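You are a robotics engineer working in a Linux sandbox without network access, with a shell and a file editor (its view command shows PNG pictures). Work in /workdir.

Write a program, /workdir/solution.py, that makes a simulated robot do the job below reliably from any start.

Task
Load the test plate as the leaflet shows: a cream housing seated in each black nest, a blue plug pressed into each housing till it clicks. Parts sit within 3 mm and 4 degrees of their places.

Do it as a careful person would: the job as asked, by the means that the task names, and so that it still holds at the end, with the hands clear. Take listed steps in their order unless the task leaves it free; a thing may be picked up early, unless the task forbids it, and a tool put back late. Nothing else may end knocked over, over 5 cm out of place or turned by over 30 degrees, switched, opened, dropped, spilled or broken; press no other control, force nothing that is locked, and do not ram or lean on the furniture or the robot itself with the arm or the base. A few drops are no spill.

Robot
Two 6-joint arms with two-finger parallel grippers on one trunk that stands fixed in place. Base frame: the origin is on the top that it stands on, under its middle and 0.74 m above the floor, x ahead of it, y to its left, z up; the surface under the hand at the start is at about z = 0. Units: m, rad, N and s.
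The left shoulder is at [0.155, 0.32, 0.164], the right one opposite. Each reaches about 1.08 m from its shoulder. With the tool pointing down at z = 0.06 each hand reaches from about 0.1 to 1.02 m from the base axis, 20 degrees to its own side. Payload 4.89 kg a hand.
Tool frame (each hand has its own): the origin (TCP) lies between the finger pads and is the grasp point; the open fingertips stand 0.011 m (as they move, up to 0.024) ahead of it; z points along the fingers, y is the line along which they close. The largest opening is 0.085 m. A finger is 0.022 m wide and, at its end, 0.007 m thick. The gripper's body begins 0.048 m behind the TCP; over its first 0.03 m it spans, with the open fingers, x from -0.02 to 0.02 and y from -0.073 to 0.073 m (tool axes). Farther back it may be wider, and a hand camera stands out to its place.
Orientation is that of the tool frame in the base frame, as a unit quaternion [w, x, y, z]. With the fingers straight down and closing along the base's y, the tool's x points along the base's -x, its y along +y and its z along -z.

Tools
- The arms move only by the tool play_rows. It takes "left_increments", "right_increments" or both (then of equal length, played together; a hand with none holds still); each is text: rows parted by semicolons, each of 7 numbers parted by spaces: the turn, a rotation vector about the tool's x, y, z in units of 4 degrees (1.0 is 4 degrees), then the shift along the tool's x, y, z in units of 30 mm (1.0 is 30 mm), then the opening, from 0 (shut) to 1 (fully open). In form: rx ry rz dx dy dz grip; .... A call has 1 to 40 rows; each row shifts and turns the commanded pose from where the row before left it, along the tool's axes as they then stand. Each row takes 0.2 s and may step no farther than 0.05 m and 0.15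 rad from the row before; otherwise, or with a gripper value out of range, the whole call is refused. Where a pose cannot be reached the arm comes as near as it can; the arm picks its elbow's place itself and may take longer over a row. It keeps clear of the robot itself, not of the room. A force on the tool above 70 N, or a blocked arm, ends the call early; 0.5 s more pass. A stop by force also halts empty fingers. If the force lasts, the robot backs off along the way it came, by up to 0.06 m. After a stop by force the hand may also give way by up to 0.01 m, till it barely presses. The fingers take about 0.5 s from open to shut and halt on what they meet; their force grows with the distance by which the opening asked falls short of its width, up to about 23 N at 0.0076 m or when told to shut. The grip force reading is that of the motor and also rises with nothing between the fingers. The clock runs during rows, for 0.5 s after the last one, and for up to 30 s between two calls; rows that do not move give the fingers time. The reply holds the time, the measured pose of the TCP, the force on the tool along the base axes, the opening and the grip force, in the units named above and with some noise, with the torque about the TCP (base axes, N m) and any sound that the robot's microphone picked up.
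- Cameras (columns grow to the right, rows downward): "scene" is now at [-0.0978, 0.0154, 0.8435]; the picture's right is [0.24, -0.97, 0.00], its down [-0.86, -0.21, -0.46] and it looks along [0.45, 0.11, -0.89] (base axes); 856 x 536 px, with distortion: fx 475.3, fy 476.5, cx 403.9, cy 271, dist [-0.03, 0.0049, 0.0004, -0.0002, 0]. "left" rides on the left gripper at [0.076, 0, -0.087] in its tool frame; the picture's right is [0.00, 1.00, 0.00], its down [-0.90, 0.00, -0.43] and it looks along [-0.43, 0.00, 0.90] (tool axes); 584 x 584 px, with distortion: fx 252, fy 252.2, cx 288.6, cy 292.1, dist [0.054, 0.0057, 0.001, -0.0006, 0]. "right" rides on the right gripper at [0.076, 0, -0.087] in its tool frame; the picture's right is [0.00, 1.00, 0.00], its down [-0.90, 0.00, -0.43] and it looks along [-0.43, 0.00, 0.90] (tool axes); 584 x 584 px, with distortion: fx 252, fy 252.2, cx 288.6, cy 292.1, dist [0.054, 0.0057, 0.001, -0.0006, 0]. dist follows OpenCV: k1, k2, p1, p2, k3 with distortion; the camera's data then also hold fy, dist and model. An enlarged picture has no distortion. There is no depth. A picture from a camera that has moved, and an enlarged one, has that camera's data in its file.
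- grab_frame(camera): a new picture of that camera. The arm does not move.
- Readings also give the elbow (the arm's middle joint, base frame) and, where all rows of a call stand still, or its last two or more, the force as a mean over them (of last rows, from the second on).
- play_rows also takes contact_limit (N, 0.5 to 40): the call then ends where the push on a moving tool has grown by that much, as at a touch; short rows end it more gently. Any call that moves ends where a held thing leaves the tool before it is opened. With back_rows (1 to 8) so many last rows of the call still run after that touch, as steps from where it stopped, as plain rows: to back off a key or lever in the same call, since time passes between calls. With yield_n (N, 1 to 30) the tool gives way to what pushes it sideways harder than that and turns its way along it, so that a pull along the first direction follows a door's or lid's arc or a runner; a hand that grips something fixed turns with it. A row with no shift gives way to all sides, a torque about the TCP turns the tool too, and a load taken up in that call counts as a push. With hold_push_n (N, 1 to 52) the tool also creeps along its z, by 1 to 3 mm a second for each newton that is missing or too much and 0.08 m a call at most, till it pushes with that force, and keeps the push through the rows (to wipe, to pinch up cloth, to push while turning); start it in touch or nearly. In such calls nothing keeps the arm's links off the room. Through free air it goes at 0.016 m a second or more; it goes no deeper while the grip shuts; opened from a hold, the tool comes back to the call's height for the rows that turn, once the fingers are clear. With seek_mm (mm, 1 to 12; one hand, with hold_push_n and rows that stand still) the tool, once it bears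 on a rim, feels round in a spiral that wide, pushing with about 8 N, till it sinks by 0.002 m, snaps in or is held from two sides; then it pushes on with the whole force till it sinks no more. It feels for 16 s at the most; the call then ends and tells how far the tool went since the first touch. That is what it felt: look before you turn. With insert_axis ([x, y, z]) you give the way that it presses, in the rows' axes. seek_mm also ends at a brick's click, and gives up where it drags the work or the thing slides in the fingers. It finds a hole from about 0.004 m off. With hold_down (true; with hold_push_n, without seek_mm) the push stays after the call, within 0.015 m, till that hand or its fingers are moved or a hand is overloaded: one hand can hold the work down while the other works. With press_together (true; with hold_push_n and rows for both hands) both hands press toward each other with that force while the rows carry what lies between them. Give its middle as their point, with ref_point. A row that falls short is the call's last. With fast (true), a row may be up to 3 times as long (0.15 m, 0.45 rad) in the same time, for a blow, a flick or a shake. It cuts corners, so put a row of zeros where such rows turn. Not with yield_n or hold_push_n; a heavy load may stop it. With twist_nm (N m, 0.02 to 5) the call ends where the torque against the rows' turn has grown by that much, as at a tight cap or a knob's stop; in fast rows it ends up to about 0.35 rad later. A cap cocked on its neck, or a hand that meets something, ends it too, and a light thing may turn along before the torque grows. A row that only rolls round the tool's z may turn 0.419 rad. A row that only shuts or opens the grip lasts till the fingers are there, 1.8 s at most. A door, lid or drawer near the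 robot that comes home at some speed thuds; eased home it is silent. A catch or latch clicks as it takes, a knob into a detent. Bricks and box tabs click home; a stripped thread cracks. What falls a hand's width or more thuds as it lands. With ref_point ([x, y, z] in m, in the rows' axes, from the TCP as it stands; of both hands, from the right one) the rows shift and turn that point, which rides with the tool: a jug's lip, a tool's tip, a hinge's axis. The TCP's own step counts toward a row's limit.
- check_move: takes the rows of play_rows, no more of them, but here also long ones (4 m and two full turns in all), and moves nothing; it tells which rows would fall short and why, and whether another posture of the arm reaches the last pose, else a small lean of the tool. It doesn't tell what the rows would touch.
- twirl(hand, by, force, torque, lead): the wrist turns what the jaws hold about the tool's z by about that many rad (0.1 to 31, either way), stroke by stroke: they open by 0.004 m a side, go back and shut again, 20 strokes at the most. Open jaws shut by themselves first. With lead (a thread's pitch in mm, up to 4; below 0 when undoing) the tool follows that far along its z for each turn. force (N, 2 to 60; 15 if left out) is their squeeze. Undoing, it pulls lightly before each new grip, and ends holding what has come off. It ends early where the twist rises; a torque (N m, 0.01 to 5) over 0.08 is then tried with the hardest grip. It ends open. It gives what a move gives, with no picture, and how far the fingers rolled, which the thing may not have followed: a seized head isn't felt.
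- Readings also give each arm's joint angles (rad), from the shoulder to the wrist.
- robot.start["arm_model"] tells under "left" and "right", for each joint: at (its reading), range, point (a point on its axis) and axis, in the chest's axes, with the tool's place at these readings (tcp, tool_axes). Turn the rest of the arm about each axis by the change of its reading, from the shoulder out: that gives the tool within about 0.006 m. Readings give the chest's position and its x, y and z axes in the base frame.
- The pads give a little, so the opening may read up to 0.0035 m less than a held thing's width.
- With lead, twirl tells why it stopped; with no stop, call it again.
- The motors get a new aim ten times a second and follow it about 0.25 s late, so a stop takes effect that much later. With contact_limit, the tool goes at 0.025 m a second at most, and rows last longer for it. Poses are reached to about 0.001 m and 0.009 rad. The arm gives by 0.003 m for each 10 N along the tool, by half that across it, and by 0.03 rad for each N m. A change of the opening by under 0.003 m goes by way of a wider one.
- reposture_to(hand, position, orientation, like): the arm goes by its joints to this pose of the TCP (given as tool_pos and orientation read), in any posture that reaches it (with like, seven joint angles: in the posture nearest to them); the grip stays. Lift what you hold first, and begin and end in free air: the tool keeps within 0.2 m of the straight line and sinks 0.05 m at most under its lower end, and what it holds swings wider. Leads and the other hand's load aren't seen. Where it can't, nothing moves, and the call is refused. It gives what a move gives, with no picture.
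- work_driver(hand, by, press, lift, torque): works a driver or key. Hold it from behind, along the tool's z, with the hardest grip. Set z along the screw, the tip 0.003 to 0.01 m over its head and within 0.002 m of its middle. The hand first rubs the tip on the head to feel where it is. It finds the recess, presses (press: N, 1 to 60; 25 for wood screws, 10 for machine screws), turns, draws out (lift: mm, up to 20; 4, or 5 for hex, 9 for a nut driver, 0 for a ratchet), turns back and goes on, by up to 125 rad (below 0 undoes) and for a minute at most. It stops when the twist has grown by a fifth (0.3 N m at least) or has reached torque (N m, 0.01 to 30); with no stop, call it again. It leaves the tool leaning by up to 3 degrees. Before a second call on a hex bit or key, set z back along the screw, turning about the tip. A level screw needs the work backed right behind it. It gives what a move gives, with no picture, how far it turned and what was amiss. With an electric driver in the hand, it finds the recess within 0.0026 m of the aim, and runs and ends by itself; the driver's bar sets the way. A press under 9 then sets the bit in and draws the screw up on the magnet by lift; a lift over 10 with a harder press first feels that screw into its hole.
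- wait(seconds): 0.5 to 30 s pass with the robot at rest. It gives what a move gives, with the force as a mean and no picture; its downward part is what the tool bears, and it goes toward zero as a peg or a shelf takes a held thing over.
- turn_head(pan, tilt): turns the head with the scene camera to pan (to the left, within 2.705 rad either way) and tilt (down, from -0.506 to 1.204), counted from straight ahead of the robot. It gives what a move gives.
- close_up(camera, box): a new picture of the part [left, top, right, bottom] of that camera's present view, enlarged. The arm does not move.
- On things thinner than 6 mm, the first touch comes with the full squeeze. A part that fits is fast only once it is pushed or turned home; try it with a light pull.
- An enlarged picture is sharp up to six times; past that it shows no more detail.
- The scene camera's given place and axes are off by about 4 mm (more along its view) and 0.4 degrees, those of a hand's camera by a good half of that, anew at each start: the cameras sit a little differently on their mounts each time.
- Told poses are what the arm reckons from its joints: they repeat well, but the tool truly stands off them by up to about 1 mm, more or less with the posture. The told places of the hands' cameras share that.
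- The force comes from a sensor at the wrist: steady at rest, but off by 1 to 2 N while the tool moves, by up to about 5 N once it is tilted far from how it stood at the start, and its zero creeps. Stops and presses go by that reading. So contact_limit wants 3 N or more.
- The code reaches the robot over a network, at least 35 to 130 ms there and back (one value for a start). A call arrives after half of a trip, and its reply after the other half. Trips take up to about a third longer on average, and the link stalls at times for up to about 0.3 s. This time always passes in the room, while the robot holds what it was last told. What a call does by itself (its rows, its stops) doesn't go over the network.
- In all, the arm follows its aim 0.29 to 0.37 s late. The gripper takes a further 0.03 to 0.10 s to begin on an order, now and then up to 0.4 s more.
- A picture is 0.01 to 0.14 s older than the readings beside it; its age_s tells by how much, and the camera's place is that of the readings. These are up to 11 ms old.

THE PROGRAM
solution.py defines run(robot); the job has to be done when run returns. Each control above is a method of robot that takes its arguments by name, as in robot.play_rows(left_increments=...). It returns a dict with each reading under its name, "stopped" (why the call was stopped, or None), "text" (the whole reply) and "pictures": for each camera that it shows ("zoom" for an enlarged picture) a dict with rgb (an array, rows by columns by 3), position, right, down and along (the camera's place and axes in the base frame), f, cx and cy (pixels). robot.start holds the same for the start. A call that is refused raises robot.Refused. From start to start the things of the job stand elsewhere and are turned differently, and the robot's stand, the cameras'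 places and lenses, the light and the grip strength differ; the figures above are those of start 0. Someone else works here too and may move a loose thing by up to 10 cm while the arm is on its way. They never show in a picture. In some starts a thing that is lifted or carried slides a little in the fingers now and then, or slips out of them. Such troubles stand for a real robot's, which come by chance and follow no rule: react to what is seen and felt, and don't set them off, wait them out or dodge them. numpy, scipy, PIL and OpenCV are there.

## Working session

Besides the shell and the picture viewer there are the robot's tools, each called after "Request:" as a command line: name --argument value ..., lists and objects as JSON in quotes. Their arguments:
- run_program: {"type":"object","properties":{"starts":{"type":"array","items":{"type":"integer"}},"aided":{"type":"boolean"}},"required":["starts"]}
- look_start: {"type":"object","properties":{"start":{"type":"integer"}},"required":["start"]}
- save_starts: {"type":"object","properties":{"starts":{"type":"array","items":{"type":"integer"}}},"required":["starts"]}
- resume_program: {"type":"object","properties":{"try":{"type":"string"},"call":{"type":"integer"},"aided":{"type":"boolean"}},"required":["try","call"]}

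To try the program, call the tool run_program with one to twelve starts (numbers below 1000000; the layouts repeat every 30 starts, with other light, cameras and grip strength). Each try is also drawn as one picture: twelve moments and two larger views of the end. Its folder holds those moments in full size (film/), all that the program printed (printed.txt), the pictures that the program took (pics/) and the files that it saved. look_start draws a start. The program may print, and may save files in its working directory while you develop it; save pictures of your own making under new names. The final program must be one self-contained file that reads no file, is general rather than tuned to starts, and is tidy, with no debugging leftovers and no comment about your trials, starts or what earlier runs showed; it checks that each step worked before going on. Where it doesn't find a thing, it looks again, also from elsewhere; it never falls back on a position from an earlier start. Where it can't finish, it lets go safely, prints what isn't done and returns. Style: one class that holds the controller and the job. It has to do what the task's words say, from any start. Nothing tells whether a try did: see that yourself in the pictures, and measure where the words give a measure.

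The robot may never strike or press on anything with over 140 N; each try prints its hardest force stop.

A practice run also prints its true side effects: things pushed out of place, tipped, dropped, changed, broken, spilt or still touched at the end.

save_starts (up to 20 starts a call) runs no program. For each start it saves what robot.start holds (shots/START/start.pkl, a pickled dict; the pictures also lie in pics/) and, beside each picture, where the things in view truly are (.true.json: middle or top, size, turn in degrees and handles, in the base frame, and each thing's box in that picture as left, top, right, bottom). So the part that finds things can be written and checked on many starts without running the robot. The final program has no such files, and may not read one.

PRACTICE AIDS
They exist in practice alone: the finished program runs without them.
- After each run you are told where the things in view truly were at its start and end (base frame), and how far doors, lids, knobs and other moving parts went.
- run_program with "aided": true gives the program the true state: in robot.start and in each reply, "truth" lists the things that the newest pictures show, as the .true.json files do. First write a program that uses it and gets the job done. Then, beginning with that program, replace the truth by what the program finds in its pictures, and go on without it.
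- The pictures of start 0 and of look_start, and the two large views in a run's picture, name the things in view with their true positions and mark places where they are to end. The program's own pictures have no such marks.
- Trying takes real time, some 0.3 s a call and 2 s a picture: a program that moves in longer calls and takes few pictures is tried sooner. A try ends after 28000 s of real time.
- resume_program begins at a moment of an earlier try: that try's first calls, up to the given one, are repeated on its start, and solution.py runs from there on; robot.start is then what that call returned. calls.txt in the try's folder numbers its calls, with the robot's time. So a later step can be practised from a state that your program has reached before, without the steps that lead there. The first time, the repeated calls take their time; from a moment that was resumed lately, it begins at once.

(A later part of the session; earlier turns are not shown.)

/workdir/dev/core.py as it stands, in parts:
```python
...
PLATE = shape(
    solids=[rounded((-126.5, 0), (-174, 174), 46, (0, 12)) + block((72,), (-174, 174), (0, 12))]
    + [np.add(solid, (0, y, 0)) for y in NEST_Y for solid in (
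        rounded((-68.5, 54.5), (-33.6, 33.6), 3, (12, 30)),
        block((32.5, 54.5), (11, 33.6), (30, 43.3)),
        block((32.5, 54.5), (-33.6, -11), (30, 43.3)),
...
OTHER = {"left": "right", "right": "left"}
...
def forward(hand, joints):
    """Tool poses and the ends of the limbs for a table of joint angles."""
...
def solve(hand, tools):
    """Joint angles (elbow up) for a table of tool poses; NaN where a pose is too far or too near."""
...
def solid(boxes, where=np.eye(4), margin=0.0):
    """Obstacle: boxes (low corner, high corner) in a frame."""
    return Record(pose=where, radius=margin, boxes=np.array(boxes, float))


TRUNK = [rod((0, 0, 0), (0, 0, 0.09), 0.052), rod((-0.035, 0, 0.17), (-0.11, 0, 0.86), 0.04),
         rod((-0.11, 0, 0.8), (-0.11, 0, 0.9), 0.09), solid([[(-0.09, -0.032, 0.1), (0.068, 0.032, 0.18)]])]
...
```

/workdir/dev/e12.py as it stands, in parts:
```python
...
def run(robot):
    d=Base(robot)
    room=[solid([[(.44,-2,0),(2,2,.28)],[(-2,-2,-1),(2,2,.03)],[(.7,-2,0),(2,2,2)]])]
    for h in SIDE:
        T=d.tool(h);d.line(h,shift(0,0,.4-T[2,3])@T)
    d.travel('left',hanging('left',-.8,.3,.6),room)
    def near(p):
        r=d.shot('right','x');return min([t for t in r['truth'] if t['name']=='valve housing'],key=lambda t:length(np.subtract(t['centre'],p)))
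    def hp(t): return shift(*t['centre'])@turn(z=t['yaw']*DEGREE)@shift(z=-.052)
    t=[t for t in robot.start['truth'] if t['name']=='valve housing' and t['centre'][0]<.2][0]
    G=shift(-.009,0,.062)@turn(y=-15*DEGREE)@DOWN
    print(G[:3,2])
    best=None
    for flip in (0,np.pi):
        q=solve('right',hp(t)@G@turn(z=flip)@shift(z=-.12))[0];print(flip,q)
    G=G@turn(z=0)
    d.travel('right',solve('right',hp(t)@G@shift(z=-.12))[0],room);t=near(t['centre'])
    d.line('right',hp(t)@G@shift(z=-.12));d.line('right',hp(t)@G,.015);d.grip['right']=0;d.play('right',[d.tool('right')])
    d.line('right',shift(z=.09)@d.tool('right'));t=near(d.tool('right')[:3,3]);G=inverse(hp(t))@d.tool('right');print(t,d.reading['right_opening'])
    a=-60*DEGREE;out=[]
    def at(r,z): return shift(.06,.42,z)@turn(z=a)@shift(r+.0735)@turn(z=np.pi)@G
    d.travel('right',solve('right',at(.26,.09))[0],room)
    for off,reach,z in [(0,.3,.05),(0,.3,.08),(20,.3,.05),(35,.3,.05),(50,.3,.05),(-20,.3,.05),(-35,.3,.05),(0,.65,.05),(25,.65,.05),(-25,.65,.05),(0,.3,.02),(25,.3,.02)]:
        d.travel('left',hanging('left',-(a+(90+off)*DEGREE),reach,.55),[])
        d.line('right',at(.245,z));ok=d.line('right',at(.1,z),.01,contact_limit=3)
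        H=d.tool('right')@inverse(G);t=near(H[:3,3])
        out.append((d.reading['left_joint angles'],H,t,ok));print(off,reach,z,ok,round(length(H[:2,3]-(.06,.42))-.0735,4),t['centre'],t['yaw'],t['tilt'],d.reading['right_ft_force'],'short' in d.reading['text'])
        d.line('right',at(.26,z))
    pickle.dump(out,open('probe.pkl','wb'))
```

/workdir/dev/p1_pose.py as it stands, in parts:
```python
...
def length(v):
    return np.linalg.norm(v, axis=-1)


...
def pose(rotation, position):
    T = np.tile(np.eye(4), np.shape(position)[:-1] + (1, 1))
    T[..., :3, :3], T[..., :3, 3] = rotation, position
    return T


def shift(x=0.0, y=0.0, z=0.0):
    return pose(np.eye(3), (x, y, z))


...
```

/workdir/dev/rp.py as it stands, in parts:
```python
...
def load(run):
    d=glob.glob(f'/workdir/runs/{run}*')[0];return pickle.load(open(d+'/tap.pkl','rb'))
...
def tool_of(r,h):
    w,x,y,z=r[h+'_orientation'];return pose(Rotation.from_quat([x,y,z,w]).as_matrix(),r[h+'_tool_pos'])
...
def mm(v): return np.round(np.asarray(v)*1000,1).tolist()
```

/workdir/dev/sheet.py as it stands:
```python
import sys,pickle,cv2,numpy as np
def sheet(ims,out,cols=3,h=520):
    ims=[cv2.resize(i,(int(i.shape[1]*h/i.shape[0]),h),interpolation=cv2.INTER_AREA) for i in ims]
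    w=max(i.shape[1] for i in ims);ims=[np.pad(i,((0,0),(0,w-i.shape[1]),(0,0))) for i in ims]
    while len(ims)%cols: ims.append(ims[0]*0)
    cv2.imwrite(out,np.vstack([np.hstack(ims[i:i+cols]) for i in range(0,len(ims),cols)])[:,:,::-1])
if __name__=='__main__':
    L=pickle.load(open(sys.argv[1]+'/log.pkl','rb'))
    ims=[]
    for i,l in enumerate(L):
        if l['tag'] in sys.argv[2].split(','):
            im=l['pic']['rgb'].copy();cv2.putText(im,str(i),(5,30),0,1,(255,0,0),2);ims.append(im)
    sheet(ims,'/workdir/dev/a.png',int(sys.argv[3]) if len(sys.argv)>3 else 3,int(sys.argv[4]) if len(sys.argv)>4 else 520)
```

```bash
cd /workdir/dev && cat p6_kind.py p7_plan.py tap.py n.sh mk.sh rp.py
```

```text
# ---------------------------------------------------------------- the two kinds of part

QUARTER = np.pi / 2


def pinch(point, frame, width, cost, spare=27.0, inset=8.0, aside=0.0):
    """A grasp along the frame's -z, closing along its y, on a point inset from the fingertips (mm)."""
    tool = shift(*np.multiply(point, MM)) @ frame @ DOWN @ shift(aside * MM, 0, inset * MM - fingertip(width * MM))
    return Record(tool=tool, width=width * MM, opening=min((width + spare) * MM, WIDEST), cost=cost)


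def fits_round(grasp, model):
    """Whether the gripper has room round the part, both open and shut."""
    def gap(opening):
        balls = gripper_balls(opening)
        return room_gaps(place(grasp.tool, balls[:, :3]), balls[:, 3], [solid(model.boxes)]).min()
    return gap(grasp.opening) > 2 * MM and gap(grasp.width) > -2.5 * MM


def housing_grasps():
    """Across the flat sides from any way round, and from foot to tube for one that lies on its side.

    For narrow places there are grasps from above all along the housing, with the hand only just open.
    """
    sides = [(6, 42), (-8, 42), (20, 42), (6, 52), (-12, 54), (30, 52), (36, 40), (10, 26), (-35, 26), (-50, 26)]
    for pitch, flip in itertools.product(np.arange(24) * 15 * DEGREE, (0, np.pi)):
        frame = turn(y=pitch) @ turn(z=flip)
        across = [pinch((x, 0, z), frame, 51, np.hypot(x - 6, z - 42) / 60) for x, z in sides]
        along = [pinch((x, 0, 51.5), turn(x=QUARTER) @ frame, 74, 0.5) for x in (-28, -40, -50, -58)]
        yield from [grasp for grasp in across if fits_round(grasp, HOUSING)][:3]
        yield from [grasp for grasp in along if fits_round(grasp, HOUSING)][:1]
    for x, flip in itertools.product(np.arange(-58, 67, 4), (0, np.pi)):
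        z, width = (33, 51) if x < -20 else (48, 51) if x < 44 else (60, 36)
        grasp = pinch((x, 0, z), turn(z=flip), width, 0.6 + abs(x - 6) / 60, 13)
        if fits_round(grasp, HOUSING):
            yield grasp


def plug_grasps():
    """On the knob with the pads above the flange, and on the flange's rim for one that has toppled."""
    for pitch in np.arange(-5, 6) * 11 * DEGREE:
        aside = 8 * np.sin(pitch)
        inset = (7.5 - (11 - abs(aside)) * abs(np.sin(pitch))) / np.cos(pitch)
        yield pinch((0, 0, 20.5), turn(y=pitch), 18, 0, 27, inset, aside)
    for pitch in np.arange(4, 21) * 15 * DEGREE:
        yield pinch((0, 0, 8.75), turn(y=pitch), 29, 0.5, 20, 4)


def carried(balls, T):
    return np.c_[place(T, balls[:, :3]), balls[:, 3]]


def grasp_table(grasps, balls, spins):
    """The grasps as tables, repeated for each spin about z that leaves the part the same."""
    grasps = [Record(**{**vars(grasp), "tool": turn(z=spin * 2 * np.pi / spins) @ grasp.tool})
              for spin, grasp in itertools.product(range(spins), grasps)]
    return Record(
        spins=spins, **{name: np.array([vars(grasp)[name] for grasp in grasps]) for name in vars(grasps[0])},
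        open=np.array([gripper_balls(grasp.opening) for grasp in grasps]),
        shut=np.array([gripper_balls(grasp.width) for grasp in grasps]),
        loaded=np.array([np.vstack([gripper_balls(grasp.width), carried(balls, inverse(grasp.tool))])
                         for grasp in grasps]))


HOUSING_BALLS = np.array(block((-50, -17, 17, 50), (0,), (25, 52, 80))) @ np.eye(3, 4) * MM + (0, 0, 0, 0.026)
PLUG_BALLS = np.array([(0, 0, 13, 15)]) * MM

# rests: how a part may lie, each with the number of headings to try when looking for it.
# stands: how it may be put down on the bench, the most useful first.
HOUSINGS = Record(
    name="housing", model=HOUSING, colour="cream", core=0.035, reach=0.047, hover=0.1, backing=0.015, wobble=0.0,
    balls=HOUSING_BALLS,
    boxes=np.array([[(-70.5, -26, 0), (46, 26, 67)], [(-73.5, -19, 51), (-27, 19, 89.5)],
                    [(-27, -14.5, 66), (10, 14.5, 80.6)], [(11.3, -15, 66), (47, 15, 86)],
                    [(46, -18, 11), (73.5, 18, 67)], [(46, -13, 66), (73.5, 13, 93)],
                    [(38, 6, 85), (53, 12, 104.5)]]) * MM,
    grasps=grasp_table(housing_grasps(), HOUSING_BALLS, 1),
    rests=[(resting(HOUSING, T), 24) for T in (
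        turn(), turn(y=QUARTER), turn(x=QUARTER), turn(x=-QUARTER), turn(y=-QUARTER), turn(x=np.pi))],
    stands=[(resting(HOUSING, T), 8) for T in (turn(), turn(y=QUARTER))])
PLUGS = Record(
    name="plug", model=PLUG, colour="blue", core=0.012, reach=0.02, hover=0.08, backing=0.0, wobble=6 * DEGREE,
    balls=PLUG_BALLS,
    boxes=PLUG.boxes, grasps=grasp_table(plug_grasps(), PLUG_BALLS, 16),
    rests=[(resting(PLUG, T), yaws) for T, yaws in (
        (turn(), 1), (turn(y=110 * DEGREE), 16), (turn(y=55 * DEGREE), 16), (turn(y=np.pi), 1))],
    stands=[(resting(PLUG, turn(y=tilt * DEGREE)), yaws) for tilt, yaws in ((0, 1), (55, 6), (110, 6))])

# Where a housing sits on the plate, and a plug in its housing.
SEATS = [shift(-19.5 * MM, y * MM, 31 * MM) @ turn(z=np.pi) for y in NEST_Y]
PORT = shift(-4.9 * MM, 0, 72.5 * MM)


# ---------------------------------------------------------------- planning

def floor(height):
    return solid([[(-2, -2, -1), (2, 2, height)]])


def obstacles_of(parts):
    return [solid(part.kind.boxes, part.pose, part.margin) for part in parts]


def new_part(kind, T, margin=0.0):
    """margin: how far off the pose may be; doubts: added to the cost of grasps that have failed."""
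    return Record(kind=kind, pose=T, margin=margin, nest=None, handled=0, doubts=dict.fromkeys(SIDE, 0.0))


def fixtures_of(plate, leaflet, wall):
    """The plate, the leaflet, the wall, and the next work place to the right with its own leaflet."""
    border = plate[1, 3] - 0.38
    return [solid(PLATE.boxes, plate),
            solid([[(-0.004, -0.22, 0), (0.01, 0.22, 0.308)]], leaflet @ turn(y=np.arctan2(150, 264)), 0.004),
            solid([[(wall, -2, 0), (2, 2, 2)], [(plate[0, 3] - 0.14, -2, 0), (2, border, 0.14)],
                   [(wall - 0.25, -2, 0), (2, border, 0.28)]])]


def parkings(hand, swing, obstacles):
    """Upright postures out of the other arm's way: as the arm stands, then swung to either side."""
    low, high = free_swings(hand, swing, obstacles)
    others = np.clip([-0.8, -1.6, 0.6], min(low + 0.04, swing), max(high - 0.04, swing))
    return [hanging(hand, s, 0.27, 0.62) for s in [swing, *(s for s in np.unique(others) if abs(s - swing) > 0.1)]]


def access(hand, kind, T, obstacles, swings, wanted=True):
    """What each wanted grasp costs this arm on a part at T (infinite where it fails), with its postures.

    The open hand has to get in and out along its own axis, and the part has to come up, either
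    straight or back along the hand.
    """
    grasps = kind.grasps
    tools = T @ grasps.tool
    lean = angle_between(tools[:, :3, 2], -UP)

    def tested(cost, poses, balls, room):
        alive = np.flatnonzero(np.isfinite(cost))
        joints, cost = solve(hand, poses[alive]), cost.copy()
        joints[(joints[:, 0] < swings[0]) | (joints[:, 0] > swings[1])] = np.nan
        gaps = clearance(hand, joints, balls[alive], room)
        cost[alive] += np.where(gaps > 2 * MM, 0.1 * ramp(gaps, 0.025, 0) ** 2, np.inf)
        return cost

    joints = np.nan_to_num(solve(hand, tools))
    strain = np.maximum(0.25 - np.minimum(joints - JOINT_LOW, JOINT_HIGH - joints), 0).sum(1)
    cost = np.where(wanted & (lean < 63 * DEGREE), 1.2 * lean ** 2 + 0.4 * lean + 2 * strain, np.inf)
    cost = tested(cost, tools, grasps.shut, obstacles + [floor(0)])
    cost = tested(cost, tools, grasps.shut[:, -1:], [solid(kind.boxes, T)])
    for back in np.linspace(0, kind.hover, 4):
        cost = tested(cost, tools @ shift(z=-back), grasps.open, obstacles + [floor(0)])
    cost = tested(cost, shift(z=0.025) @ tools, grasps.shut, obstacles)
    raised = shift(z=0.025) @ T @ shift(x=kind.backing) @ grasps.tool
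    lifts = np.array([shift(z=0.03) @ raised, raised @ shift(z=-0.04), shift(z=0.11) @ tools])
    costs = np.array([tested(cost + 0.1 * number, lift, grasps.loaded, obstacles + [floor(0.02)])
                      for number, lift in enumerate(lifts)])
    return Record(cost=costs.min(0), joints=joints, lifts=lifts[costs.argmin(0), np.arange(len(tools))])


def plan_look(point, obstacles, postures, random):
    """A posture from which a hand's camera sees a point from near, with a parking for the other arm."""
    target = np.array([0.04, 0, 0.22])
    sight = np.linspace(CAMERA[:3, 3], target, 12)[4:8]
    balls = np.vstack([gripper_balls(WIDEST), np.c_[sight, [0.01] * len(sight)]])
    eighths = np.arange(8) * np.pi / 4
    tools = np.array([shift(*point) @ turn(z=way) @ turn(y=lean) @ turn(z=roll) @ DOWN @ shift(*-target)
                      for lean in (0.1, 0.35, 0.65) for way in eighths for roll in eighths])
    looks = []
    for hand, other in OTHER.items():
        joints = solve(hand, tools)
        low, high = free_swings(hand, postures[hand][0], obstacles)
        joints[(joints[:, 0] < low) | (joints[:, 0] > high)] = np.nan
        costs = angle_between(tools[:, :3, 2], -UP) + 0.15 * length(joints - postures[hand])
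        costs += 0.3 * random.random(len(costs))
        for parking in parkings(other, postures[other][0], obstacles):
            free = np.flatnonzero(clearance(hand, joints, balls, obstacles + arm_rods(other, parking)) > 0.015)
            if len(free):
                best = free[costs[free].argmin()]
                looks.append(Record(hand=hand, cost=costs[best], postures={hand: joints[best], other: parking}))
                break
    return min(looks, key=lambda look: look.cost, default=None)


def plan_moves(part, goals, obstacles, postures, hands=SIDE, favoured=-1):
    """Ways to bring a part to one of the goal poses, the cheapest first.

    The obstacles leave the part out; postures tells how both arms stand. A plug may be taken at
    one spin and left at another. The favoured grasp is kept unless another is much better.
    """
    kind, moves = part.kind, []
    own = obstacles_of([part])
    liking = kind.grasps.cost - 0.25 * (np.arange(len(kind.grasps.cost)) == favoured)

    def by_spin(table):
        return table.reshape(kind.grasps.spins, -1, *table.shape[1:])

    for hand in hands:
        other, present = OTHER[hand], postures[hand]
        before, after = (free_swings(hand, present[0], room) for room in (obstacles + own, obstacles))
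        for number, parking in enumerate(parkings(other, postures[other][0], obstacles + own)):
            room = obstacles + arm_rods(other, parking)
            take = access(hand, kind, part.pose, room, before)
            outset = by_spin(take.cost + liking + part.doubts[hand] + 0.05 * length(take.joints - present))
            wanted = np.tile(np.isfinite(outset).any(0), kind.grasps.spins)
            for goal in goals if wanted.any() else []:
                leave = access(hand, kind, goal, room, after, wanted)
                costs = outset[:, None] + by_spin(leave.cost) + 0.15 * (number > 0)
                costs += 0.08 * length(by_spin(take.joints)[:, None] - by_spin(leave.joints))
                *spins, grasp = np.unravel_index(costs.argmin(), costs.shape)
                first, second = np.multiply(spins, costs.shape[2]) + grasp
                if np.isfinite(costs.min()):
                    moves.append(Record(
                        part=part, goal=goal, hand=hand, cost=costs.min(), first=first, second=second,
                        lift=take.lifts[first], hover=leave.lifts[second],
                        postures={hand: leave.joints[second], other: parking}))
            if any(move.hand == hand and move.cost < 0.9 for move in moves):
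                break
    return sorted(moves, key=lambda move: move.cost)




# ---- development tap (not part of the final program)
import pickle, time, traceback


class Tap:
    def __init__(s, robot):
        s.r, s.start, s.Refused, s.log, s.truth = robot, robot.start, robot.Refused, [], {}
        s.keep('start', {}, robot.start)

    def keep(s, name, args, reply):
        r = dict(reply)
        if r.get('pictures'):
            r['pictures'] = {c: {**p, 'rgb': cv2.imencode('.png', p['rgb'], [cv2.IMWRITE_PNG_COMPRESSION, 1])[1]} for c, p in r['pictures'].items()}
        s.log.append((name, args, r))
        if reply.get('truth'): s.truth = reply['truth']

    def __getattr__(s, name):
        def call(**args):
            reply = getattr(s.r, name)(**args)
            s.keep(name, args, reply)
            return reply
        return call


def mm(v): return np.round(np.asarray(v) * 1000, 1).tolist()


class Dev(PlateLoader):
    notes = []

    def note(s, *a):
        s.notes.append(f"[{len(s.robot.log) - 1} t{s.reading['t']:.0f}] " + ' '.join(map(str, a)))

    def true_of(s, part):
        tr = s.robot.truth
        tr = tr.get('things', []) if isinstance(tr, dict) else tr
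        c = place(part.pose, part.kind.model.middle)
        t = [t for t in tr if part.kind.name in t['name']]
        est = f"{part.kind.name}{mm(c)} y{heading(part.pose) / DEGREE:.1f} t{angle_between(part.pose[:3, 2], UP) / DEGREE:.1f}"
        if not t: return est
        t = min(t, key=lambda t: length(c - t['centre']))
        return est + f" | err{mm(c - t['centre'])} y{t['yaw']} t{t['tilt']}"

    def map_bench(s, views):
        ok = super().map_bench(views)
        s.note('plate', mm(s.plate[:3, 3]), round(heading(s.plate) / DEGREE, 1), ok, 'leaflet', mm(s.fixtures[1].pose[:3, 3]) if len(s.fixtures) > 1 else None)
        s.note('mounts', {h: (mm(m.offset), round(m.agreement, 2)) for h, m in s.mounts.items()})
        return ok

    def find_parts(s, views):
        n = list(s.parts)
        super().find_parts(views)
        for p in s.parts:
            if not any(p is q for q in n): s.note('found', s.true_of(p))

    def find_again(s, part, view):
        WORTHS.clear()
        try: super().find_again(part, view)
        finally: s.note('again', s.true_of(part), WORTHS[:1], sorted(WORTHS[1:])[::-1][:4])

    def measure_held(s, view):
        AGREE.clear(); before = s.held.pose
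        try: super().measure_held(view)
        finally: s.note('held', s.true_of(s.held.part), max(AGREE), 'moved', mm((s.held.pose - before)[:3, 3]), np.round(rotation_of(s.held.pose @ inverse(before)) / DEGREE, 1))

    def measure_plate(s, view):
        AGREE.clear()
        try: super().measure_plate(view)
        finally: s.note('plate', mm(s.plate[:2, 3]), round(heading(s.plate) / DEGREE, 2), AGREE)

    def check_place(s, h, view):
        try: super().check_place(h, view)
        finally: s.note('place', s.true_of(h), AGREE[-1:], WORTHS[-1:])

    def choose_move(s):
        t = time.process_time(); m = super().choose_move()
        if m is None: s.note('NO MOVE')
        else:
            G = m.part.pose @ m.part.kind.grasps.tool[m.first]
            s.note('MOVE', m.hand, m.part.kind.name, mm(m.part.pose[:2, 3]), '>', m.nest, mm(m.goal[:2, 3]), f"cost {m.cost:.2f} lean {angle_between(G[:3, 2], -UP) / DEGREE:.0f} g{m.first} {time.process_time() - t:.1f}s")
        return m

    def play(s, hand, poses, **g):
        try:
            return super().play(hand, poses, **g)
        except RuntimeError as e:
            s.note('PLAY', e, mm(s.tool(hand)[:3, 3]), s.reading[hand + '_ft_force']); raise
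        finally:
            heard = [l for l in s.reading['text'].split('\n') if 'heard' in l]
            if len(poses) and (heard or (g and s.reading['stopped'])):
                s.note('  stop' if s.reading['stopped'] else '  ran', 'left', mm((s.tool(hand) - poses[-1])[:3, 3]), s.reading[hand + '_ft_force'], heard, list(g))

    def set_grip(s, hand, opening):
        super().set_grip(hand, opening)
        if opening == 0: s.note('  grip', s.opening(hand))

    def recover(s, *a):
        s.note('RECOVER', traceback.format_exc().strip().split('\n')[-1])
        return super().recover(*a)


WORTHS, AGREE = [], []
_worth, _fit = worth_of, fit


def worth_of(*a):
    r = _worth(*a); WORTHS.append(round(float(r), 2)); return r


def fit(*a, **k):
    r = _fit(*a, **k); AGREE.append(round(float(r[1]), 2)); return r


def run(robot):
    tap = Tap(robot)
    job = Dev(tap)
    try:
        job.work()
    except Exception:
        job.note(traceback.format_exc()); print(traceback.format_exc()[-300:])
    finally:
        open('notes.txt', 'w').write('\n'.join(job.notes) + '\n')
        pickle.dump(tap.log, open('tap.pkl', 'wb'))
# n.sh run from to : notes between call numbers
awk -v a=${2:-0} -v b=${3:-9999} '{n=substr($1,2)+0; if(n>=a&&n<=b) print}' /workdir/runs/$1/notes.txt | sed 's/the commanded pose is now the measured one//; s/np.float64//g; s/, /,/g; s/\[.contact_limit.\]//' | cut -c1-${4:-190}
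cd /workdir/dev
cat p1_pose.py p2_shape.py p3_arm.py p4_see.py p5_fit.py p6_kind.py p7_plan.py > core.py
cat core.py p9_job.py > final.py
cat final.py tap.py > ../solution.py
# offline helpers: load a tap, rebuild views, draw overlays
import sys,pickle,glob
sys.path.insert(0,'/workdir/dev')
exec(open('/workdir/dev/final.py').read())
from sheet import sheet
def load(run):
    d=glob.glob(f'/workdir/runs/{run}*')[0];return pickle.load(open(d+'/tap.pkl','rb'))
def decode(r):
    r=dict(r)
    if r.get('pictures'): r['pictures']={c:{**p,'rgb':cv2.imdecode(p['rgb'],1)} for c,p in r['pictures'].items()}
    return r
def tool_of(r,h):
    w,x,y,z=r[h+'_orientation'];return pose(Rotation.from_quat([x,y,z,w]).as_matrix(),r[h+'_tool_pos'])
def state(L,i):
    while 'left_tool_pos' not in L[i][2]: i-=1
    return L[i][2]
def campose(p): return pose(Rotation.from_matrix(np.c_[p['right'],p['down'],p['along']]).as_matrix(),p['position'])
_M={}
def mount(L,h):
    if (id(L),h) not in _M:
        told=inverse(tool_of(L[0][2],h))@campose(L[0][2]['pictures'][h])
        ps=[decode(r)['pictures'][h] for n,a,r in L[:20] if n=='start' or (n=='grab_frame' and a['camera']==h)][:3]
        m=max((mount_error(make_view(p,MAT),campose(p)@inverse(told)) for p in ps),key=lambda m:m.agreement);m.told=told;m.L=L;_M[id(L),h]=m
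    return _M[id(L),h]
def view_at(L,i):
    name,args,r=L[i];r=decode(r);cam=args['camera'];pic=r['pictures']['zoom' if name=='close_up' else cam]
    j=i
    while L[j][0]!='grab_frame': j-=1
    mat=mat_colour(decode(L[j][2])['pictures'][cam]['rgb']);st=state(L,i)
    v=make_view(pic,MAT if mat is None else mat)
    st=dict(st)
    if cam in SIDE:
        c=mount(L,cam);T=campose(L[j][2]['pictures'][cam])@inverse(c.told);v.eye-=T[:3,:3]@c.offset
        x,y,z,w=Rotation.from_matrix(T[:3,:3]).as_quat();st[cam+'_orientation']=[w,x,y,z];st[cam+'_tool_pos']=T[:3,3]
    v=masked(v,[p for h in SIDE for p in robot_solids(h,tool_of(st,h),st[h+'_opening'])]);v.rgb=pic['rgb'];v.cam=cam
    v.tool=tool_of(st,cam) if cam in SIDE else None
    tr=r.get('truth') or [];v.truth=tr.get('things',[]) if isinstance(tr,dict) else tr
    return v
def hpose(t): return shift(*t['centre'])@turn(z=t['yaw']*DEGREE)@turn(y=-t['tilt']*DEGREE)@shift(*-HOUSING.middle)
def overlay(v,items,scale=2,crop=None,dim=True):
    im=cv2.resize(v.rgb,None,fx=scale,fy=scale,interpolation=cv2.INTER_CUBIC)
    if dim: im=(im*(0.6+0.4*cv2.resize(v.clear,None,fx=scale,fy=scale))[...,None]).astype(np.uint8)
    for model,T,col in items:
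        p,_=visible_edges(model,T,v,False)
        for q in project(v,p)[0]: cv2.circle(im,tuple(np.int32((q+.5)*scale*8-4)),8,col,-1,cv2.LINE_AA,3)
    if crop is not None:
        px=project(v,crop)[0];a=np.maximum(px.min(0)-25,0)*scale;b=(px.max(0)+25)*scale;im=im[int(a[1]):int(b[1]),int(a[0]):int(b[0])]
    return im
def mm(v): return np.round(np.asarray(v)*1000,1).tolist()
```

```bash
cd /workdir && sh dev/n.sh 020_start36 0 400 230
```

```text
[18 t43] plate [353.2,413.6,0.0] 0.0 True leaflet [497.6,494.1,0.6]
[18 t43] mounts {'left': ([2.6,-1.0,1.9],(0.79)),'right': ([-2.9,0.6,3.3],(0.78))}
[18 t43] found housing[413.6,727.5,60.3] y-88.7 t4.3 | err[-1.4,-1.5,0.3] y-89.0 t0
[18 t43] found housing[168.0,556.4,50.8] y-36.3 t9.8 | err[1.0,-1.6,-0.2] y-36.0 t11
[18 t43] found housing[220.8,727.0,62.3] y-88.8 t2.8 | err[-0.2,-0.0,2.3] y-89.0 t0
[18 t43] found plug[488.8,234.9,10.2] y0.1 t0.1 | err[-0.2,0.9,-2.8] y-124.0 t0
[18 t43] found plug[143.3,258.6,9.8] y1.2 t6.1 | err[-1.7,0.6,-3.2] y59.0 t0
[18 t43] found plug[440.5,335.5,13.2] y0.4 t11.4 | err[-0.5,0.5,-1.8] y-125.0 t11
[21 t60] plate [353.6,415.9,0.0] 0.1 True leaflet [497.8,494.4,0.6]
[21 t60] mounts {'left': ([2.6,-1.0,1.9],(0.79)),'right': ([-2.9,0.6,3.3],(0.78))}
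[21 t60] MOVE left housing [176.1,552.8] > None [520.0,160.0] cost 4.19 lean 50 g22 6.4s
[26 t83] again housing[170.3,557.5,51.1] y-36.9 t10.9 | err[3.3,-0.5,0.1] y-36.0 t11 [0.43] []
[29 t92]   grip 0.0486
[33 t104] held housing[510.2,161.4,105.9] y179.9 t5.4 | err[0.2,-0.6,-0.1] y-179.0 t1 0.72 moved [-0.3,0.0,-0.6] [0.3 5.1 0. ]
[34 t108] PLAY stopped in row 4 (left hand): the arm was blocked (forearm on something outside);  [464.6,160.0,96.3] [1.4,1.5,0.2]
[34 t108]   stop left [-9.6,0.4,30.2] [1.4,1.5,0.2] [] 
[34 t108] RECOVER RuntimeError: stopped in row 4 (left hand): the arm was blocked (forearm on something outside); 
[38 t121]   stop left [0.4,0.0,2.7] [1.1,-1.8,0.1] [] 
[40 t125] MOVE left housing [179.7,551.2] > None [520.0,160.0] cost 4.24 lean 44 g22 7.3s
[43 t135] again housing[168.8,559.3,50.9] y-36.8 t10.6 | err[1.8,-0.7,-0.1] y-36.0 t11 [0.39] [0.35,0.35,0.21,0.21]
[46 t147]   grip 0.0493
[50 t159] held housing[503.6,160.3,109.1] y179.6 t2.7 | err[-3.4,-0.7,1.1] y-180.0 t1 0.75 moved [-1.7,0.1,-0.1] [ 0.4 -2.5 -0.2]
[52 t165] PLAY stopped in row 6 (left hand): the arm was blocked (forearm on something outside);  [480.7,159.6,64.4] [0.7,0.9,-0.1]
[52 t165]   stop left [0.2,0.3,11.6] [0.7,0.9,-0.1] [] 
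[52 t165] RECOVER RuntimeError: stopped in row 6 (left hand): the arm was blocked (forearm on something outside); 
[56 t179]   stop left [0.3,0.5,3.4] [0.8,-1.5,0.7] [] 
[58 t182] MOVE left housing [176.1,555.2] > None [520.0,160.0] cost 5.07 lean 52 g22 6.9s
[61 t192] again housing[170.9,559.9,51.4] y-37.5 t10.7 | err[3.9,-1.1,0.4] y-36.0 t11 [0.39] [0.31,0.31,0.21,0.21]
[64 t202]   grip 0.0493
[68 t215] held housing[508.8,160.6,109.3] y-180.0 t1.2 | err[-2.2,-1.4,0.3] y-179.0 t0 0.69 moved [-2.2,0.1,3.5] [ 0.1 -0.9 -0. ]
[70 t220] PLAY stopped in row 3 (left hand): the arm was blocked (forearm on something outside);  [475.7,159.0,70.9] [0.8,0.7,0.1]
[70 t220]   stop left [0.1,-0.7,17.8] [0.8,0.7,0.1] [] 
[70 t220] RECOVER RuntimeError: stopped in row 3 (left hand): the arm was blocked (forearm on something outside); 
[74 t234]   stop left [0.3,0.3,3.1] [1.3,-1.9,0.7] [] 
[76 t238] MOVE left housing [219.5,724.8] > 0 [333.9,525.8] cost 0.29 lean 3 g4 3.9s
[79 t246] again housing[221.7,726.0,59.9] y-89.3 t0.9 | err[0.7,-1.0,-0.1] y-89.0 t0 [0.44] []
[82 t255]   grip 0.0486
[86 t263] held housing[320.1,526.8,136.6] y-179.9 t2.1 | err[0.1,0.8,-1.4] y-180.0 t2 0.71 moved [-2.7,1.2,1.6] [-0.  -1.8  0. ]
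[86 t263] plate [354.9,415.2] 0.12 [0.75]
[89 t271]   stop left [0.8,-0.5,3.1] [-0.3,-0.1,0.8] [] 
[93 t276] plate [355.2,414.8] 0.12 [0.71]
[93 t276] place housing[335.0,523.9,83.2] y180.0 t0.0 | err[-0.0,-0.1,0.2] y-180.0 t0 [0.52] [0.34]
[93 t276] MOVE left housing [411.8,730.9] > 1 [335.7,414.7] cost 0.35 lean 4 g4 1.5s
[96 t282] again housing[415.8,728.6,59.9] y-89.2 t0.4 | err[0.8,-0.4,-0.1] y-89.0 t0 [0.29] [0.31,0.31,0.25,0.25]
[99 t293]   grip 0.0493
[103 t302] held housing[320.2,415.1,137.6] y179.5 t0.5 | err[-0.8,0.1,-1.4] y179.0 t0 0.75 moved [-0.3,0.5,0.9] [ 0.3 -0.1  0.3]
[103 t302] plate [354.6,414.9] 0.07 [0.76]
[106 t309]   stop left [-0.2,0.1,3.5] [0.2,0.2,1.4] [] 
[110 t314] plate [354.6,414.8] 0.15 [0.67]
[110 t314] place housing[333.8,414.6,83.2] y-179.8 t0.0 | err[-1.2,-0.4,0.2] y-180.0 t0 [0.54] [0.43]
[110 t314] NO MOVE
```

```bash
cd /workdir && sh dev/n.sh 020_start32 0 400 230 | grep -n -i -B4 -A3 blocked; ls runs/020_start36 runs/020_start36/film; cat runs/020_start36/printed.txt
```

```text
50-[107 t255]   stop left [0.4,0.2,6.1] [0.0,-0.1,1.0] ['heard: snap'] 
51-[111 t260] plate [353.4,514.2] 0.06 [0.69]
52-[111 t260] place plug[336.9,515.8,116.5] y179.8 t0.0 | err[-2.1,-1.2,0.5] y3.0 t0 [0.57] [0.51]
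53-[111 t260] MOVE right plug [215.8,359.8] > 2 [337.7,404.1] cost 0.91 lean 13 g258 0.8s
54:[114 t268] PLAY stopped in row 4 (right hand): the arm was blocked (forearm on something outside);  [91.1,-134.0,569.3] [0.1,0.0,-0.2]
55:[114 t268] RECOVER RuntimeError: stopped in row 4 (right hand): the arm was blocked (forearm on something outside); 
56-[115 t270] MOVE right plug [215.8,359.8] > 2 [337.7,404.1] cost 0.91 lean 14 g286 0.5s
57:[117 t273] PLAY stopped in row 2 (right hand): the arm was blocked;  [94.5,-132.0,563.5] [0.2,0.1,-0.3]
58:[117 t273] RECOVER RuntimeError: stopped in row 2 (right hand): the arm was blocked; 
59-[118 t274] MOVE right plug [215.8,359.8] > 2 [337.7,404.1] cost 1.13 lean 11 g230 0.5s
60-[122 t283] again plug[218.1,364.4,16.5] y0.1 t0.0 | err[0.1,1.4,3.5] y145.0 t0 [0.63] []
61-[125 t289] again plug[217.9,359.5,16.9] y0.1 t0.0 | err[-0.1,-3.5,3.9] y145.0 t0 [0.47] []
runs/020_start36:
calls.txt
film
film.png
notes.txt
pics
printed.txt
solution.py
tap.pkl

runs/020_start36/film:
00_0s.png
01_23s.png
02_35s.png
03_74s.png
04_102s.png
05_117s.png
06_145s.png
07_167s.png
08_201s.png
09_245s.png
10_276s.png
11_318s.png
setback: stopped in row 4 (left hand): the arm was blocked (forearm on something outside); the commanded pose is now the measured one
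setback: stopped in row 6 (left hand): the arm was blocked (forearm on something outside); the commanded pose is now the measured one
setback: stopped in row 3 (left hand): the arm was blocked (forearm on something outside); the commanded pose is now the measured one
not done: no housing in nest 3
not done: no plug in nest 1
not done: no plug in nest 2
not done: no plug in nest 3
```

View /workdir/runs/020_start36/film.png

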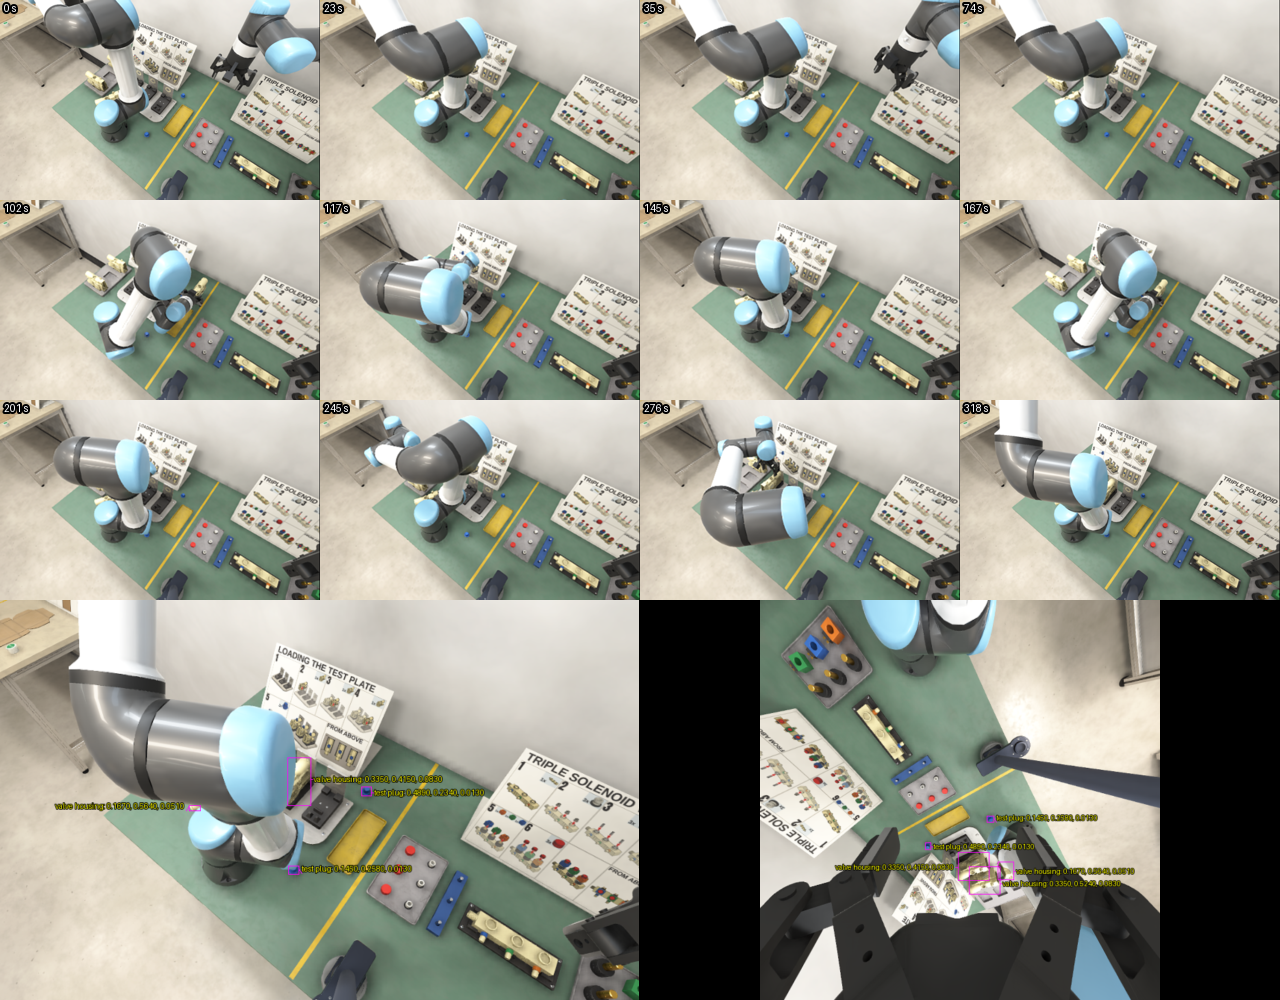

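```bash
cd /workdir/dev && cat > blk.py <<'EOF'
from rp import *
def seg_pts(a,b,n=30): return np.linspace(a,b,n)
def report(run,idx,hand,plate):
    L=load(run)
    for i in idx:
        r=L[i][2]; T=tool_of(r,hand); q=solve(hand,T)[0]
        print(i,'joints model',q.round(3),'read',r[hand+'_joint angles'], 'elbow', r[hand+'_elbow'])
        tools,limbs=forward(hand,q); limbs=limbs[0]
        o=OTHER[hand]; ol=forward(o,solve(o,tool_of(r,o)))[1][0]
        for k,(a,b) in enumerate(limbs):
            p=seg_pts(a,b)
            import itertools
            def gap(obs):
                g=[]
                for ob in obs:
                    loc=(p-ob.pose[:3,3])@ob.pose[:3,:3]
                    out=np.maximum(ob.boxes[:,0]-loc[:,None],loc[:,None]-ob.boxes[:,1])
                    d=length(np.maximum(out,0))+np.minimum(out.max(2),0)-ob.radius
                    j=np.unravel_index(d.argmin(),d.shape); g.append((round(d.min()*1000),j[0]/29,j[1]))
                return min(g)
            print('  limb',k,mm(a),mm(b),'plate',gap([solid(PLATE.boxes,plate)]),'trunk',gap(TRUNK),'floor',round(p[:,2].min()*1000))
report('020_start36',[34,52,70],'left',shift(0.355,0.414))
report('020_start32',[114,117],'right',shift(0.355,0.514))
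EOF
python3 blk.py 2>&1 | sed 's/np.float64//g; s/np.int64//g' | grep -v 'limb [01] '
```

```text
34 joints model [0.516 0.613 2.534 4.188 2.03  0.251] read [0.515, 0.613, 0.0, 2.534, 4.187, 2.028, 0.251] elbow [0.2688, 0.2941, 0.512]
  limb 2 [-12.6, 302.5, 156.6] [192.2, 186.4, 491.1] plate (281, (0.0), (0)) trunk (241, (0.41379310344827586), (0)) floor 157
  limb 3 [259.5, 275.9, 511.5] [200.3, 171.5, 511.5] plate (407, (0.0), (12)) trunk (281, (1.0), (0)) floor 512
  limb 4 [269.4, 293.3, 511.5] [267.5, 294.3, 119.5] plate (92, (1.0), (9)) trunk (330, (1.0), (0)) floor 120
  limb 5 [277.4, 311.7, 119.5] [208.3, 189.9, 119.5] plate (90, (0.0), (9)) trunk (211, (1.0), (0)) floor 120
  limb 6 [200.5, 186.3, 110.9] [253.2, 156.4, 214.5] plate (116, (0.0), (0)) trunk (203, (0.0), (0)) floor 111
  limb 7 [231.0, 158.8, 214.9] [302.3, 159.2, 178.7] plate (161, (1.0), (12)) trunk (209, (0.0), (0)) floor 179
52 joints model [0.482 0.64  2.497 4.082 1.99  0.273] read [0.48, 0.639, 0.0, 2.498, 4.082, 1.986, 0.272] elbow [0.2819, 0.2961, 0.5051]
  limb 2 [-8.8, 300.2, 156.8] [207.7, 186.9, 484.8] plate (278, (0.034482758620689655), (0)) trunk (244, (0.3793103448275862), (0)) floor 157
  limb 3 [272.4, 278.3, 504.8] [216.7, 172.0, 504.8] plate (396, (0.0), (12)) trunk (294, (1.0), (0)) floor 505
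  limb 4 [281.7, 296.1, 504.8] [283.3, 295.2, 112.8] plate (83, (1.0), (9)) trunk (340, (0.8275862068965517), (0)) floor 113
  limb 5 [292.6, 312.9, 112.8] [227.7, 188.9, 112.8] plate (83, (0.0), (9)) trunk (224, (1.0), (0)) floor 113
  limb 6 [219.2, 185.4, 104.7] [281.5, 152.8, 202.0] plate (108, (0.0), (0)) trunk (215, (0.0), (0)) floor 105
  limb 7 [259.4, 155.2, 204.6] [327.0, 156.5, 161.8] plate (144, (1.0), (12)) trunk (229, (0.0), (0)) floor 162
70 joints model [0.486 0.646 2.511 4.137 1.985 0.265] read [0.485, 0.648, 0.0, 2.512, 4.138, 1.986, 0.265] elbow [0.283, 0.2942, 0.5031]
  limb 2 [-9.3, 300.5, 156.8] [208.5, 185.4, 483.3] plate (278, (0.034482758620689655), (0)) trunk (243, (0.3793103448275862), (0)) floor 157
  limb 3 [273.7, 276.5, 503.2] [217.7, 170.4, 503.2] plate (394, (0.0), (12)) trunk (294, (1.0), (0)) floor 503
  limb 4 [283.1, 294.2, 503.2] [277.6, 297.1, 111.3] plate (82, (1.0), (9)) trunk (338, (1.0), (0)) floor 111
  limb 5 [287.0, 314.8, 111.3] [221.5, 191.0, 111.3] plate (81, (0.0), (9)) trunk (221, (1.0), (0)) floor 111
  limb 6 [213.3, 187.4, 103.0] [272.5, 156.2, 202.6] plate (106, (0.0), (0)) trunk (213, (0.0), (0)) floor 103
  limb 7 [250.3, 158.7, 204.5] [319.2, 158.8, 163.7] plate (147, (1.0), (12)) trunk (223, (0.0), (0)) floor 164
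114 joints model [ 0.979 -0.351  1.234  0.875  1.572 -0.124] read [0.979, -0.351, 0.0, 1.234, 0.874, 1.573, -0.122] elbow [-0.027, -0.537, 0.5631]
  limb 2 [-52.8, -340.5, 155.6] [-131.4, -457.3, 539.5] plate (750, (0.0), (0)) trunk (299, (0.0), (0)) floor 156
  limb 3 [-44.0, -526.4, 563.0] [-143.6, -459.4, 563.0] plate (1040, (1.0), (0)) trunk (424, (1.0), (0)) floor 563
  limb 4 [-27.4, -537.5, 563.0] [141.5, -286.3, 812.0] plate (982, (1.0), (12)) trunk (291, (1.0), (0)) floor 563
  limb 5 [158.1, -297.4, 812.0] [41.9, -219.3, 812.0] plate (971, (1.0), (12)) trunk (177, (1.0), (0)) floor 812
  limb 6 [30.5, -223.7, 812.1] [97.4, -124.1, 811.2] plate (895, (1.0), (12)) trunk (151, (0.896551724137931), (0)) floor 811
  limb 7 [91.9, -132.3, 831.3] [91.6, -132.8, 751.3] plate (858, (1.0), (12)) trunk (151, (0.0), (0)) floor 751
117 joints model [ 0.974 -0.351  1.25   0.886  1.573 -0.151] read [0.972, -0.351, 0.0, 1.251, 0.887, 1.573, -0.152] elbow [-0.028, -0.537, 0.5629]
  limb 2 [-52.4, -339.9, 155.5] [-131.4, -456.0, 539.7] plate (749, (0.0), (0)) trunk (298, (0.0), (0)) floor 156
  limb 3 [-44.4, -525.5, 563.1] [-143.6, -458.1, 563.1] plate (1039, (1.0), (0)) trunk (423, (1.0), (0)) floor 563
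  limb 4 [-27.9, -536.8, 563.1] [144.7, -282.9, 806.9] plate (975, (1.0), (12)) trunk (291, (1.0), (0)) floor 563
  limb 5 [161.3, -294.2, 806.9] [45.5, -215.4, 806.9] plate (964, (1.0), (12)) trunk (176, (1.0), (0)) floor 807
  limb 6 [34.1, -219.8, 807.0] [101.5, -120.5, 805.3] plate (888, (1.0), (12)) trunk (153, (0.8275862068965517), (0)) floor 805
  limb 7 [96.0, -128.6, 825.5] [95.6, -129.6, 745.5] plate (851, (1.0), (12)) trunk (153, (0.0), (0)) floor 745
```

```bash
cd /workdir/dev && python3 - <<'EOF'
from rp import *
for run,i in (('020_start36',34),('020_start32',114)):
    L=load(run)
    print(L[i][1]); print(L[i][2]['text'][:1200]); print(list(L[i][2].keys()))
EOF
ls /workdir/runs/020_start32/film /workdir/runs/020_start36/pics | head -60
```

```text
{'left_increments': '-0.00337 -0.26890 -0.00252 0.23328 -0.01104 0.20913 0.00000; -0.00337 -0.26890 -0.00252 0.23717 -0.01105 0.20471 0.00000; -0.00337 -0.26890 -0.00252 0.24097 -0.01105 0.20022 0.00000; -0.00337 -0.26890 -0.00252 0.24469 -0.01105 0.19566 0.00000; -0.00337 -0.26890 -0.00252 0.24832 -0.01106 0.19103 0.00000; 0.00000 -0.00000 -0.00000 -0.00000 0.00000 0.00000 0.00000', 'contact_limit': 6}
t: 107.7
left_tool_pos: [0.4646, 0.16, 0.0963]
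left_orientation: [0.523, -0.001, 0.852, 0.002]
left_ft_force: [1.4, 1.5, 0.2]
left_wrist_torque: [-0.05, 0.3, -0.24]
left_opening: 0.0486
left_gripper_force: 44.0
left_joint angles: [0.515, 0.613, 0.0, 2.534, 4.187, 2.028, 0.251]
left_elbow: [0.2688, 0.2941, 0.512]
right_tool_pos: [0.0867, -0.119, 0.6196]
right_orientation: [0.0, -0.487, 0.873, -0.002]
right_ft_force: [0.2, -0.2, 0.5]
right_wrist_torque: [0.02, 0.04, -0.01]
right_opening: 0.0851
right_gripper_force: 0.0
right_joint angles: [1.026, -0.232, 0.0, 0.993, 0.757, 1.574, 0.009]
right_elbow: [0.0029, -0.5003, 0.578]
left joints allow a turn about the tool's z of: [3.316, -2.793]
the left forearm leant on something, up to 45 N
chest position: [-0.0, 0.0001, 0.1641]
chest axes: [[1.0, 0.0, 0.0], [0.0, 1.0, 0.0], [0.0, 0.0, 1.0]]
head pan, tilt: [0.648, 0.997]
hardest press of base, trunk or arm so far: 44 N
stops so far: 1
stopped in row 4 (left hand): the arm was blocked (forearm on something outside); the commanded pose is now the measured one
['stopped', 'text', 't', 'left_tool_pos', 'left_orientation', 'left_ft_force', 'left_wrist_torque', 'left_opening', 'left_gripper_force', 'left_joint angles', 'left_elbow', 'right_tool_pos', 'right_orientation', 'right_ft_force', 'right_wrist_torque', 'right_opening', 'right_gripper_force', 'right_joint angles', 'right_elbow', "left joints allow a turn about the tool's z of", 'the left forearm leant on something, up to 45 N', 'chest position', 'chest axes', 'head pan, tilt', 'hardest press of base, trunk or arm so far', 'stops so far', 'stopped in row 4 (left hand)', 'truth', 'pictures']
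{'right_increments': '-0.00000 0.00001 -1.40821 0.39147 0.15647 0.89908 0.52941; 0.00000 -0.00001 -1.28396 0.36656 0.16750 0.90919 0.52941; -0.00000 -0.00000 -0.00000 0.00000 0.00000 0.00000 0.52941; 0.06626 -0.05099 -0.83830 -0.98083 0.02535 0.88580 0.52941; 0.06712 -0.04997 -0.83803 -0.88610 0.03130 0.96013 0.52941; 0.07073 -0.05090 -0.87125 -0.81604 0.04701 1.06568 0.52941; 0.06893 -0.04791 -0.83744 -0.67984 0.06467 1.07757 0.52941; 0.07266 -0.04875 -0.87062 -0.59597 0.09625 1.16271 0.52941; 0.07653 -0.04945 -0.90374 -0.49848 0.13870 1.23837 0.52941; 0.07475 -0.04648 -0.86991 -0.36546 0.17713 1.20801 0.52941; 0.07876 -0.04708 -0.90299 -0.26316 0.23638 1.25547 0.52941; -0.00000 -0.00000 0.00000 0.00000 0.00000 0.00000 0.52941; 0.17576 -0.07769 -1.54110 -0.65155 -0.18098 0.33534 0.52941; 0.17404 -0.06045 -1.47555 -0.59813 -0.21337 0.35623 0.52941; 0.17842 -0.04635 -1.47421 -0.56966 -0.24649 0.38934 0.52941; 0.18168 -0.03191 -1.47285 -0.53885 -0.27468 0.42142 0.52941; 0.18379 -0.01725 -1.47145 -0.50650 -0.29775 0.45234 0.52941; -0.00000 0.00000 -0.00000 0.00000 0.00000 0.00000 0.52941; 0.13689 -0.01787 -1.86804 -0.53711 -0.62770 0.24759 0.52941; 0.13370 -0.00096 -1.80909 -0.43869 -0.65352 0.29088 0.52941; 0.13282 0.01514 -1.80851 -0.35567 -0.68393 0.34004 0.52941; 0.13001 0.03102 -1.80793 -0.27123 -0.70087 0.38804 0.52941; 0.12530 0.04644 -1.80735 -0.18775 -0.70455 0.43466 0.52941; 0.11877 0.06118 -1.80677 -0.10755 -0.69558 0.47970 0.52941; 0.11393 0.07766 -1.86443 -0.03398 -0.69634 0.54044 0.52941; 0.10031 0.08815 -1.80556 0.03685 -0.64307 0.56554 0.52941; 0.08894 0.09957 -1.80497 0.09526 -0.60355 0.60459 0.52941; 0.07627 0.10953 -1.80436 0.14362 -0.55755 0.64130 0.52941; 0.06250 0.11789 -1.80376 0.18115 -0.50721 0.67551 0.52941; 0.00000 0.00000 0.00000 0.00000 0.00000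 -0.00000 0.52941; 0.00000 0.00000 0.00000 0.00000 0.00000 -0.00000 0.52941'}
t: 268.4
left_tool_pos: [0.2071, 0.1571, 0.6205]
left_orientation: [0.001, 0.296, 0.955, 0.0]
left_ft_force: [0.0, 0.2, 0.2]
left_wrist_torque: [-0.02, -0.01, 0.01]
left_opening: 0.0447
left_gripper_force: 0.2
left_joint angles: [0.599, -0.236, 0.0, 0.991, 0.757, 1.571, -0.002]
left_elbow: [-0.026, 0.47, 0.5772]
right_tool_pos: [0.0911, -0.134, 0.5693]
right_orientation: [-0.003, -0.524, 0.852, -0.002]
right_ft_force: [0.1, 0.0, -0.2]
right_wrist_torque: [0.01, 0.0, -0.02]
right_opening: 0.0452
right_gripper_force: 0.1
right_joint angles: [0.979, -0.351, 0.0, 1.234, 0.874, 1.573, -0.122]
right_elbow: [-0.027, -0.537, 0.5631]
right joints allow a turn about the tool's z of: [3.142, -2.793]
the right forearm leant on something, up to 73 N
chest position: [0.0001, 0.0, 0.164]
chest axes: [[1.0, -0.0001, 0.0001], [0.0001, 1.0, -0.0001], [-0.0001, 0.0001, 1.0]]
head pan, tilt: [0.679, 0.897]
hardest press of base, trunk or arm so far: 33 N
stops so far: 1
stopped in row 4 (right hand): the arm was blocked (forearm on something outside); the commanded pose is now the measured one
['stopped', 'text', 't', 'left_tool_pos', 'left_orientation', 'left_ft_force', 'left_wrist_torque', 'left_opening', 'left_gripper_force', 'left_joint angles', 'left_elbow', 'right_tool_pos', 'right_orientation', 'right_ft_force', 'right_wrist_torque', 'right_opening', 'right_gripper_force', 'right_joint angles', 'right_elbow', "right joints allow a turn about the tool's z of", 'the right forearm leant on something, up to 73 N', 'chest position', 'chest axes', 'head pan, tilt', 'hardest press of base, trunk or arm so far', 'stops so far', 'stopped in row 4 (right hand)', 'truth', 'pictures']
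/workdir/runs/020_start32/film:
00_0s.png
01_24s.png
02_42s.png
03_80s.png
04_97s.png
05_121s.png
06_136s.png
07_167s.png
08_198s.png
09_238s.png
10_282s.png
11_323s.png

/workdir/runs/020_start36/pics:
000_left.json
000_left.png
000_right.json
000_right.png
000_scene.json
000_scene.png
008_left.json
008_left.png
012_left.json
012_left.png
014_scene.json
014_scene.png
019_right.json
019_right.png
023_right.json
023_right.png
027_right.json
027_right.png
034_left.json
034_left.png
043_left.json
043_left.png
057_left.json
057_left.png
066_left.json
066_left.png
080_left.json
080_left.png
089_left.json
089_left.png
102_left.json
102_left.png
110_left.json
110_left.png
117_left.json
117_left.png
121_left.json
121_left.png
129_left.json
129_left.png
137_left.json
137_left.png
```

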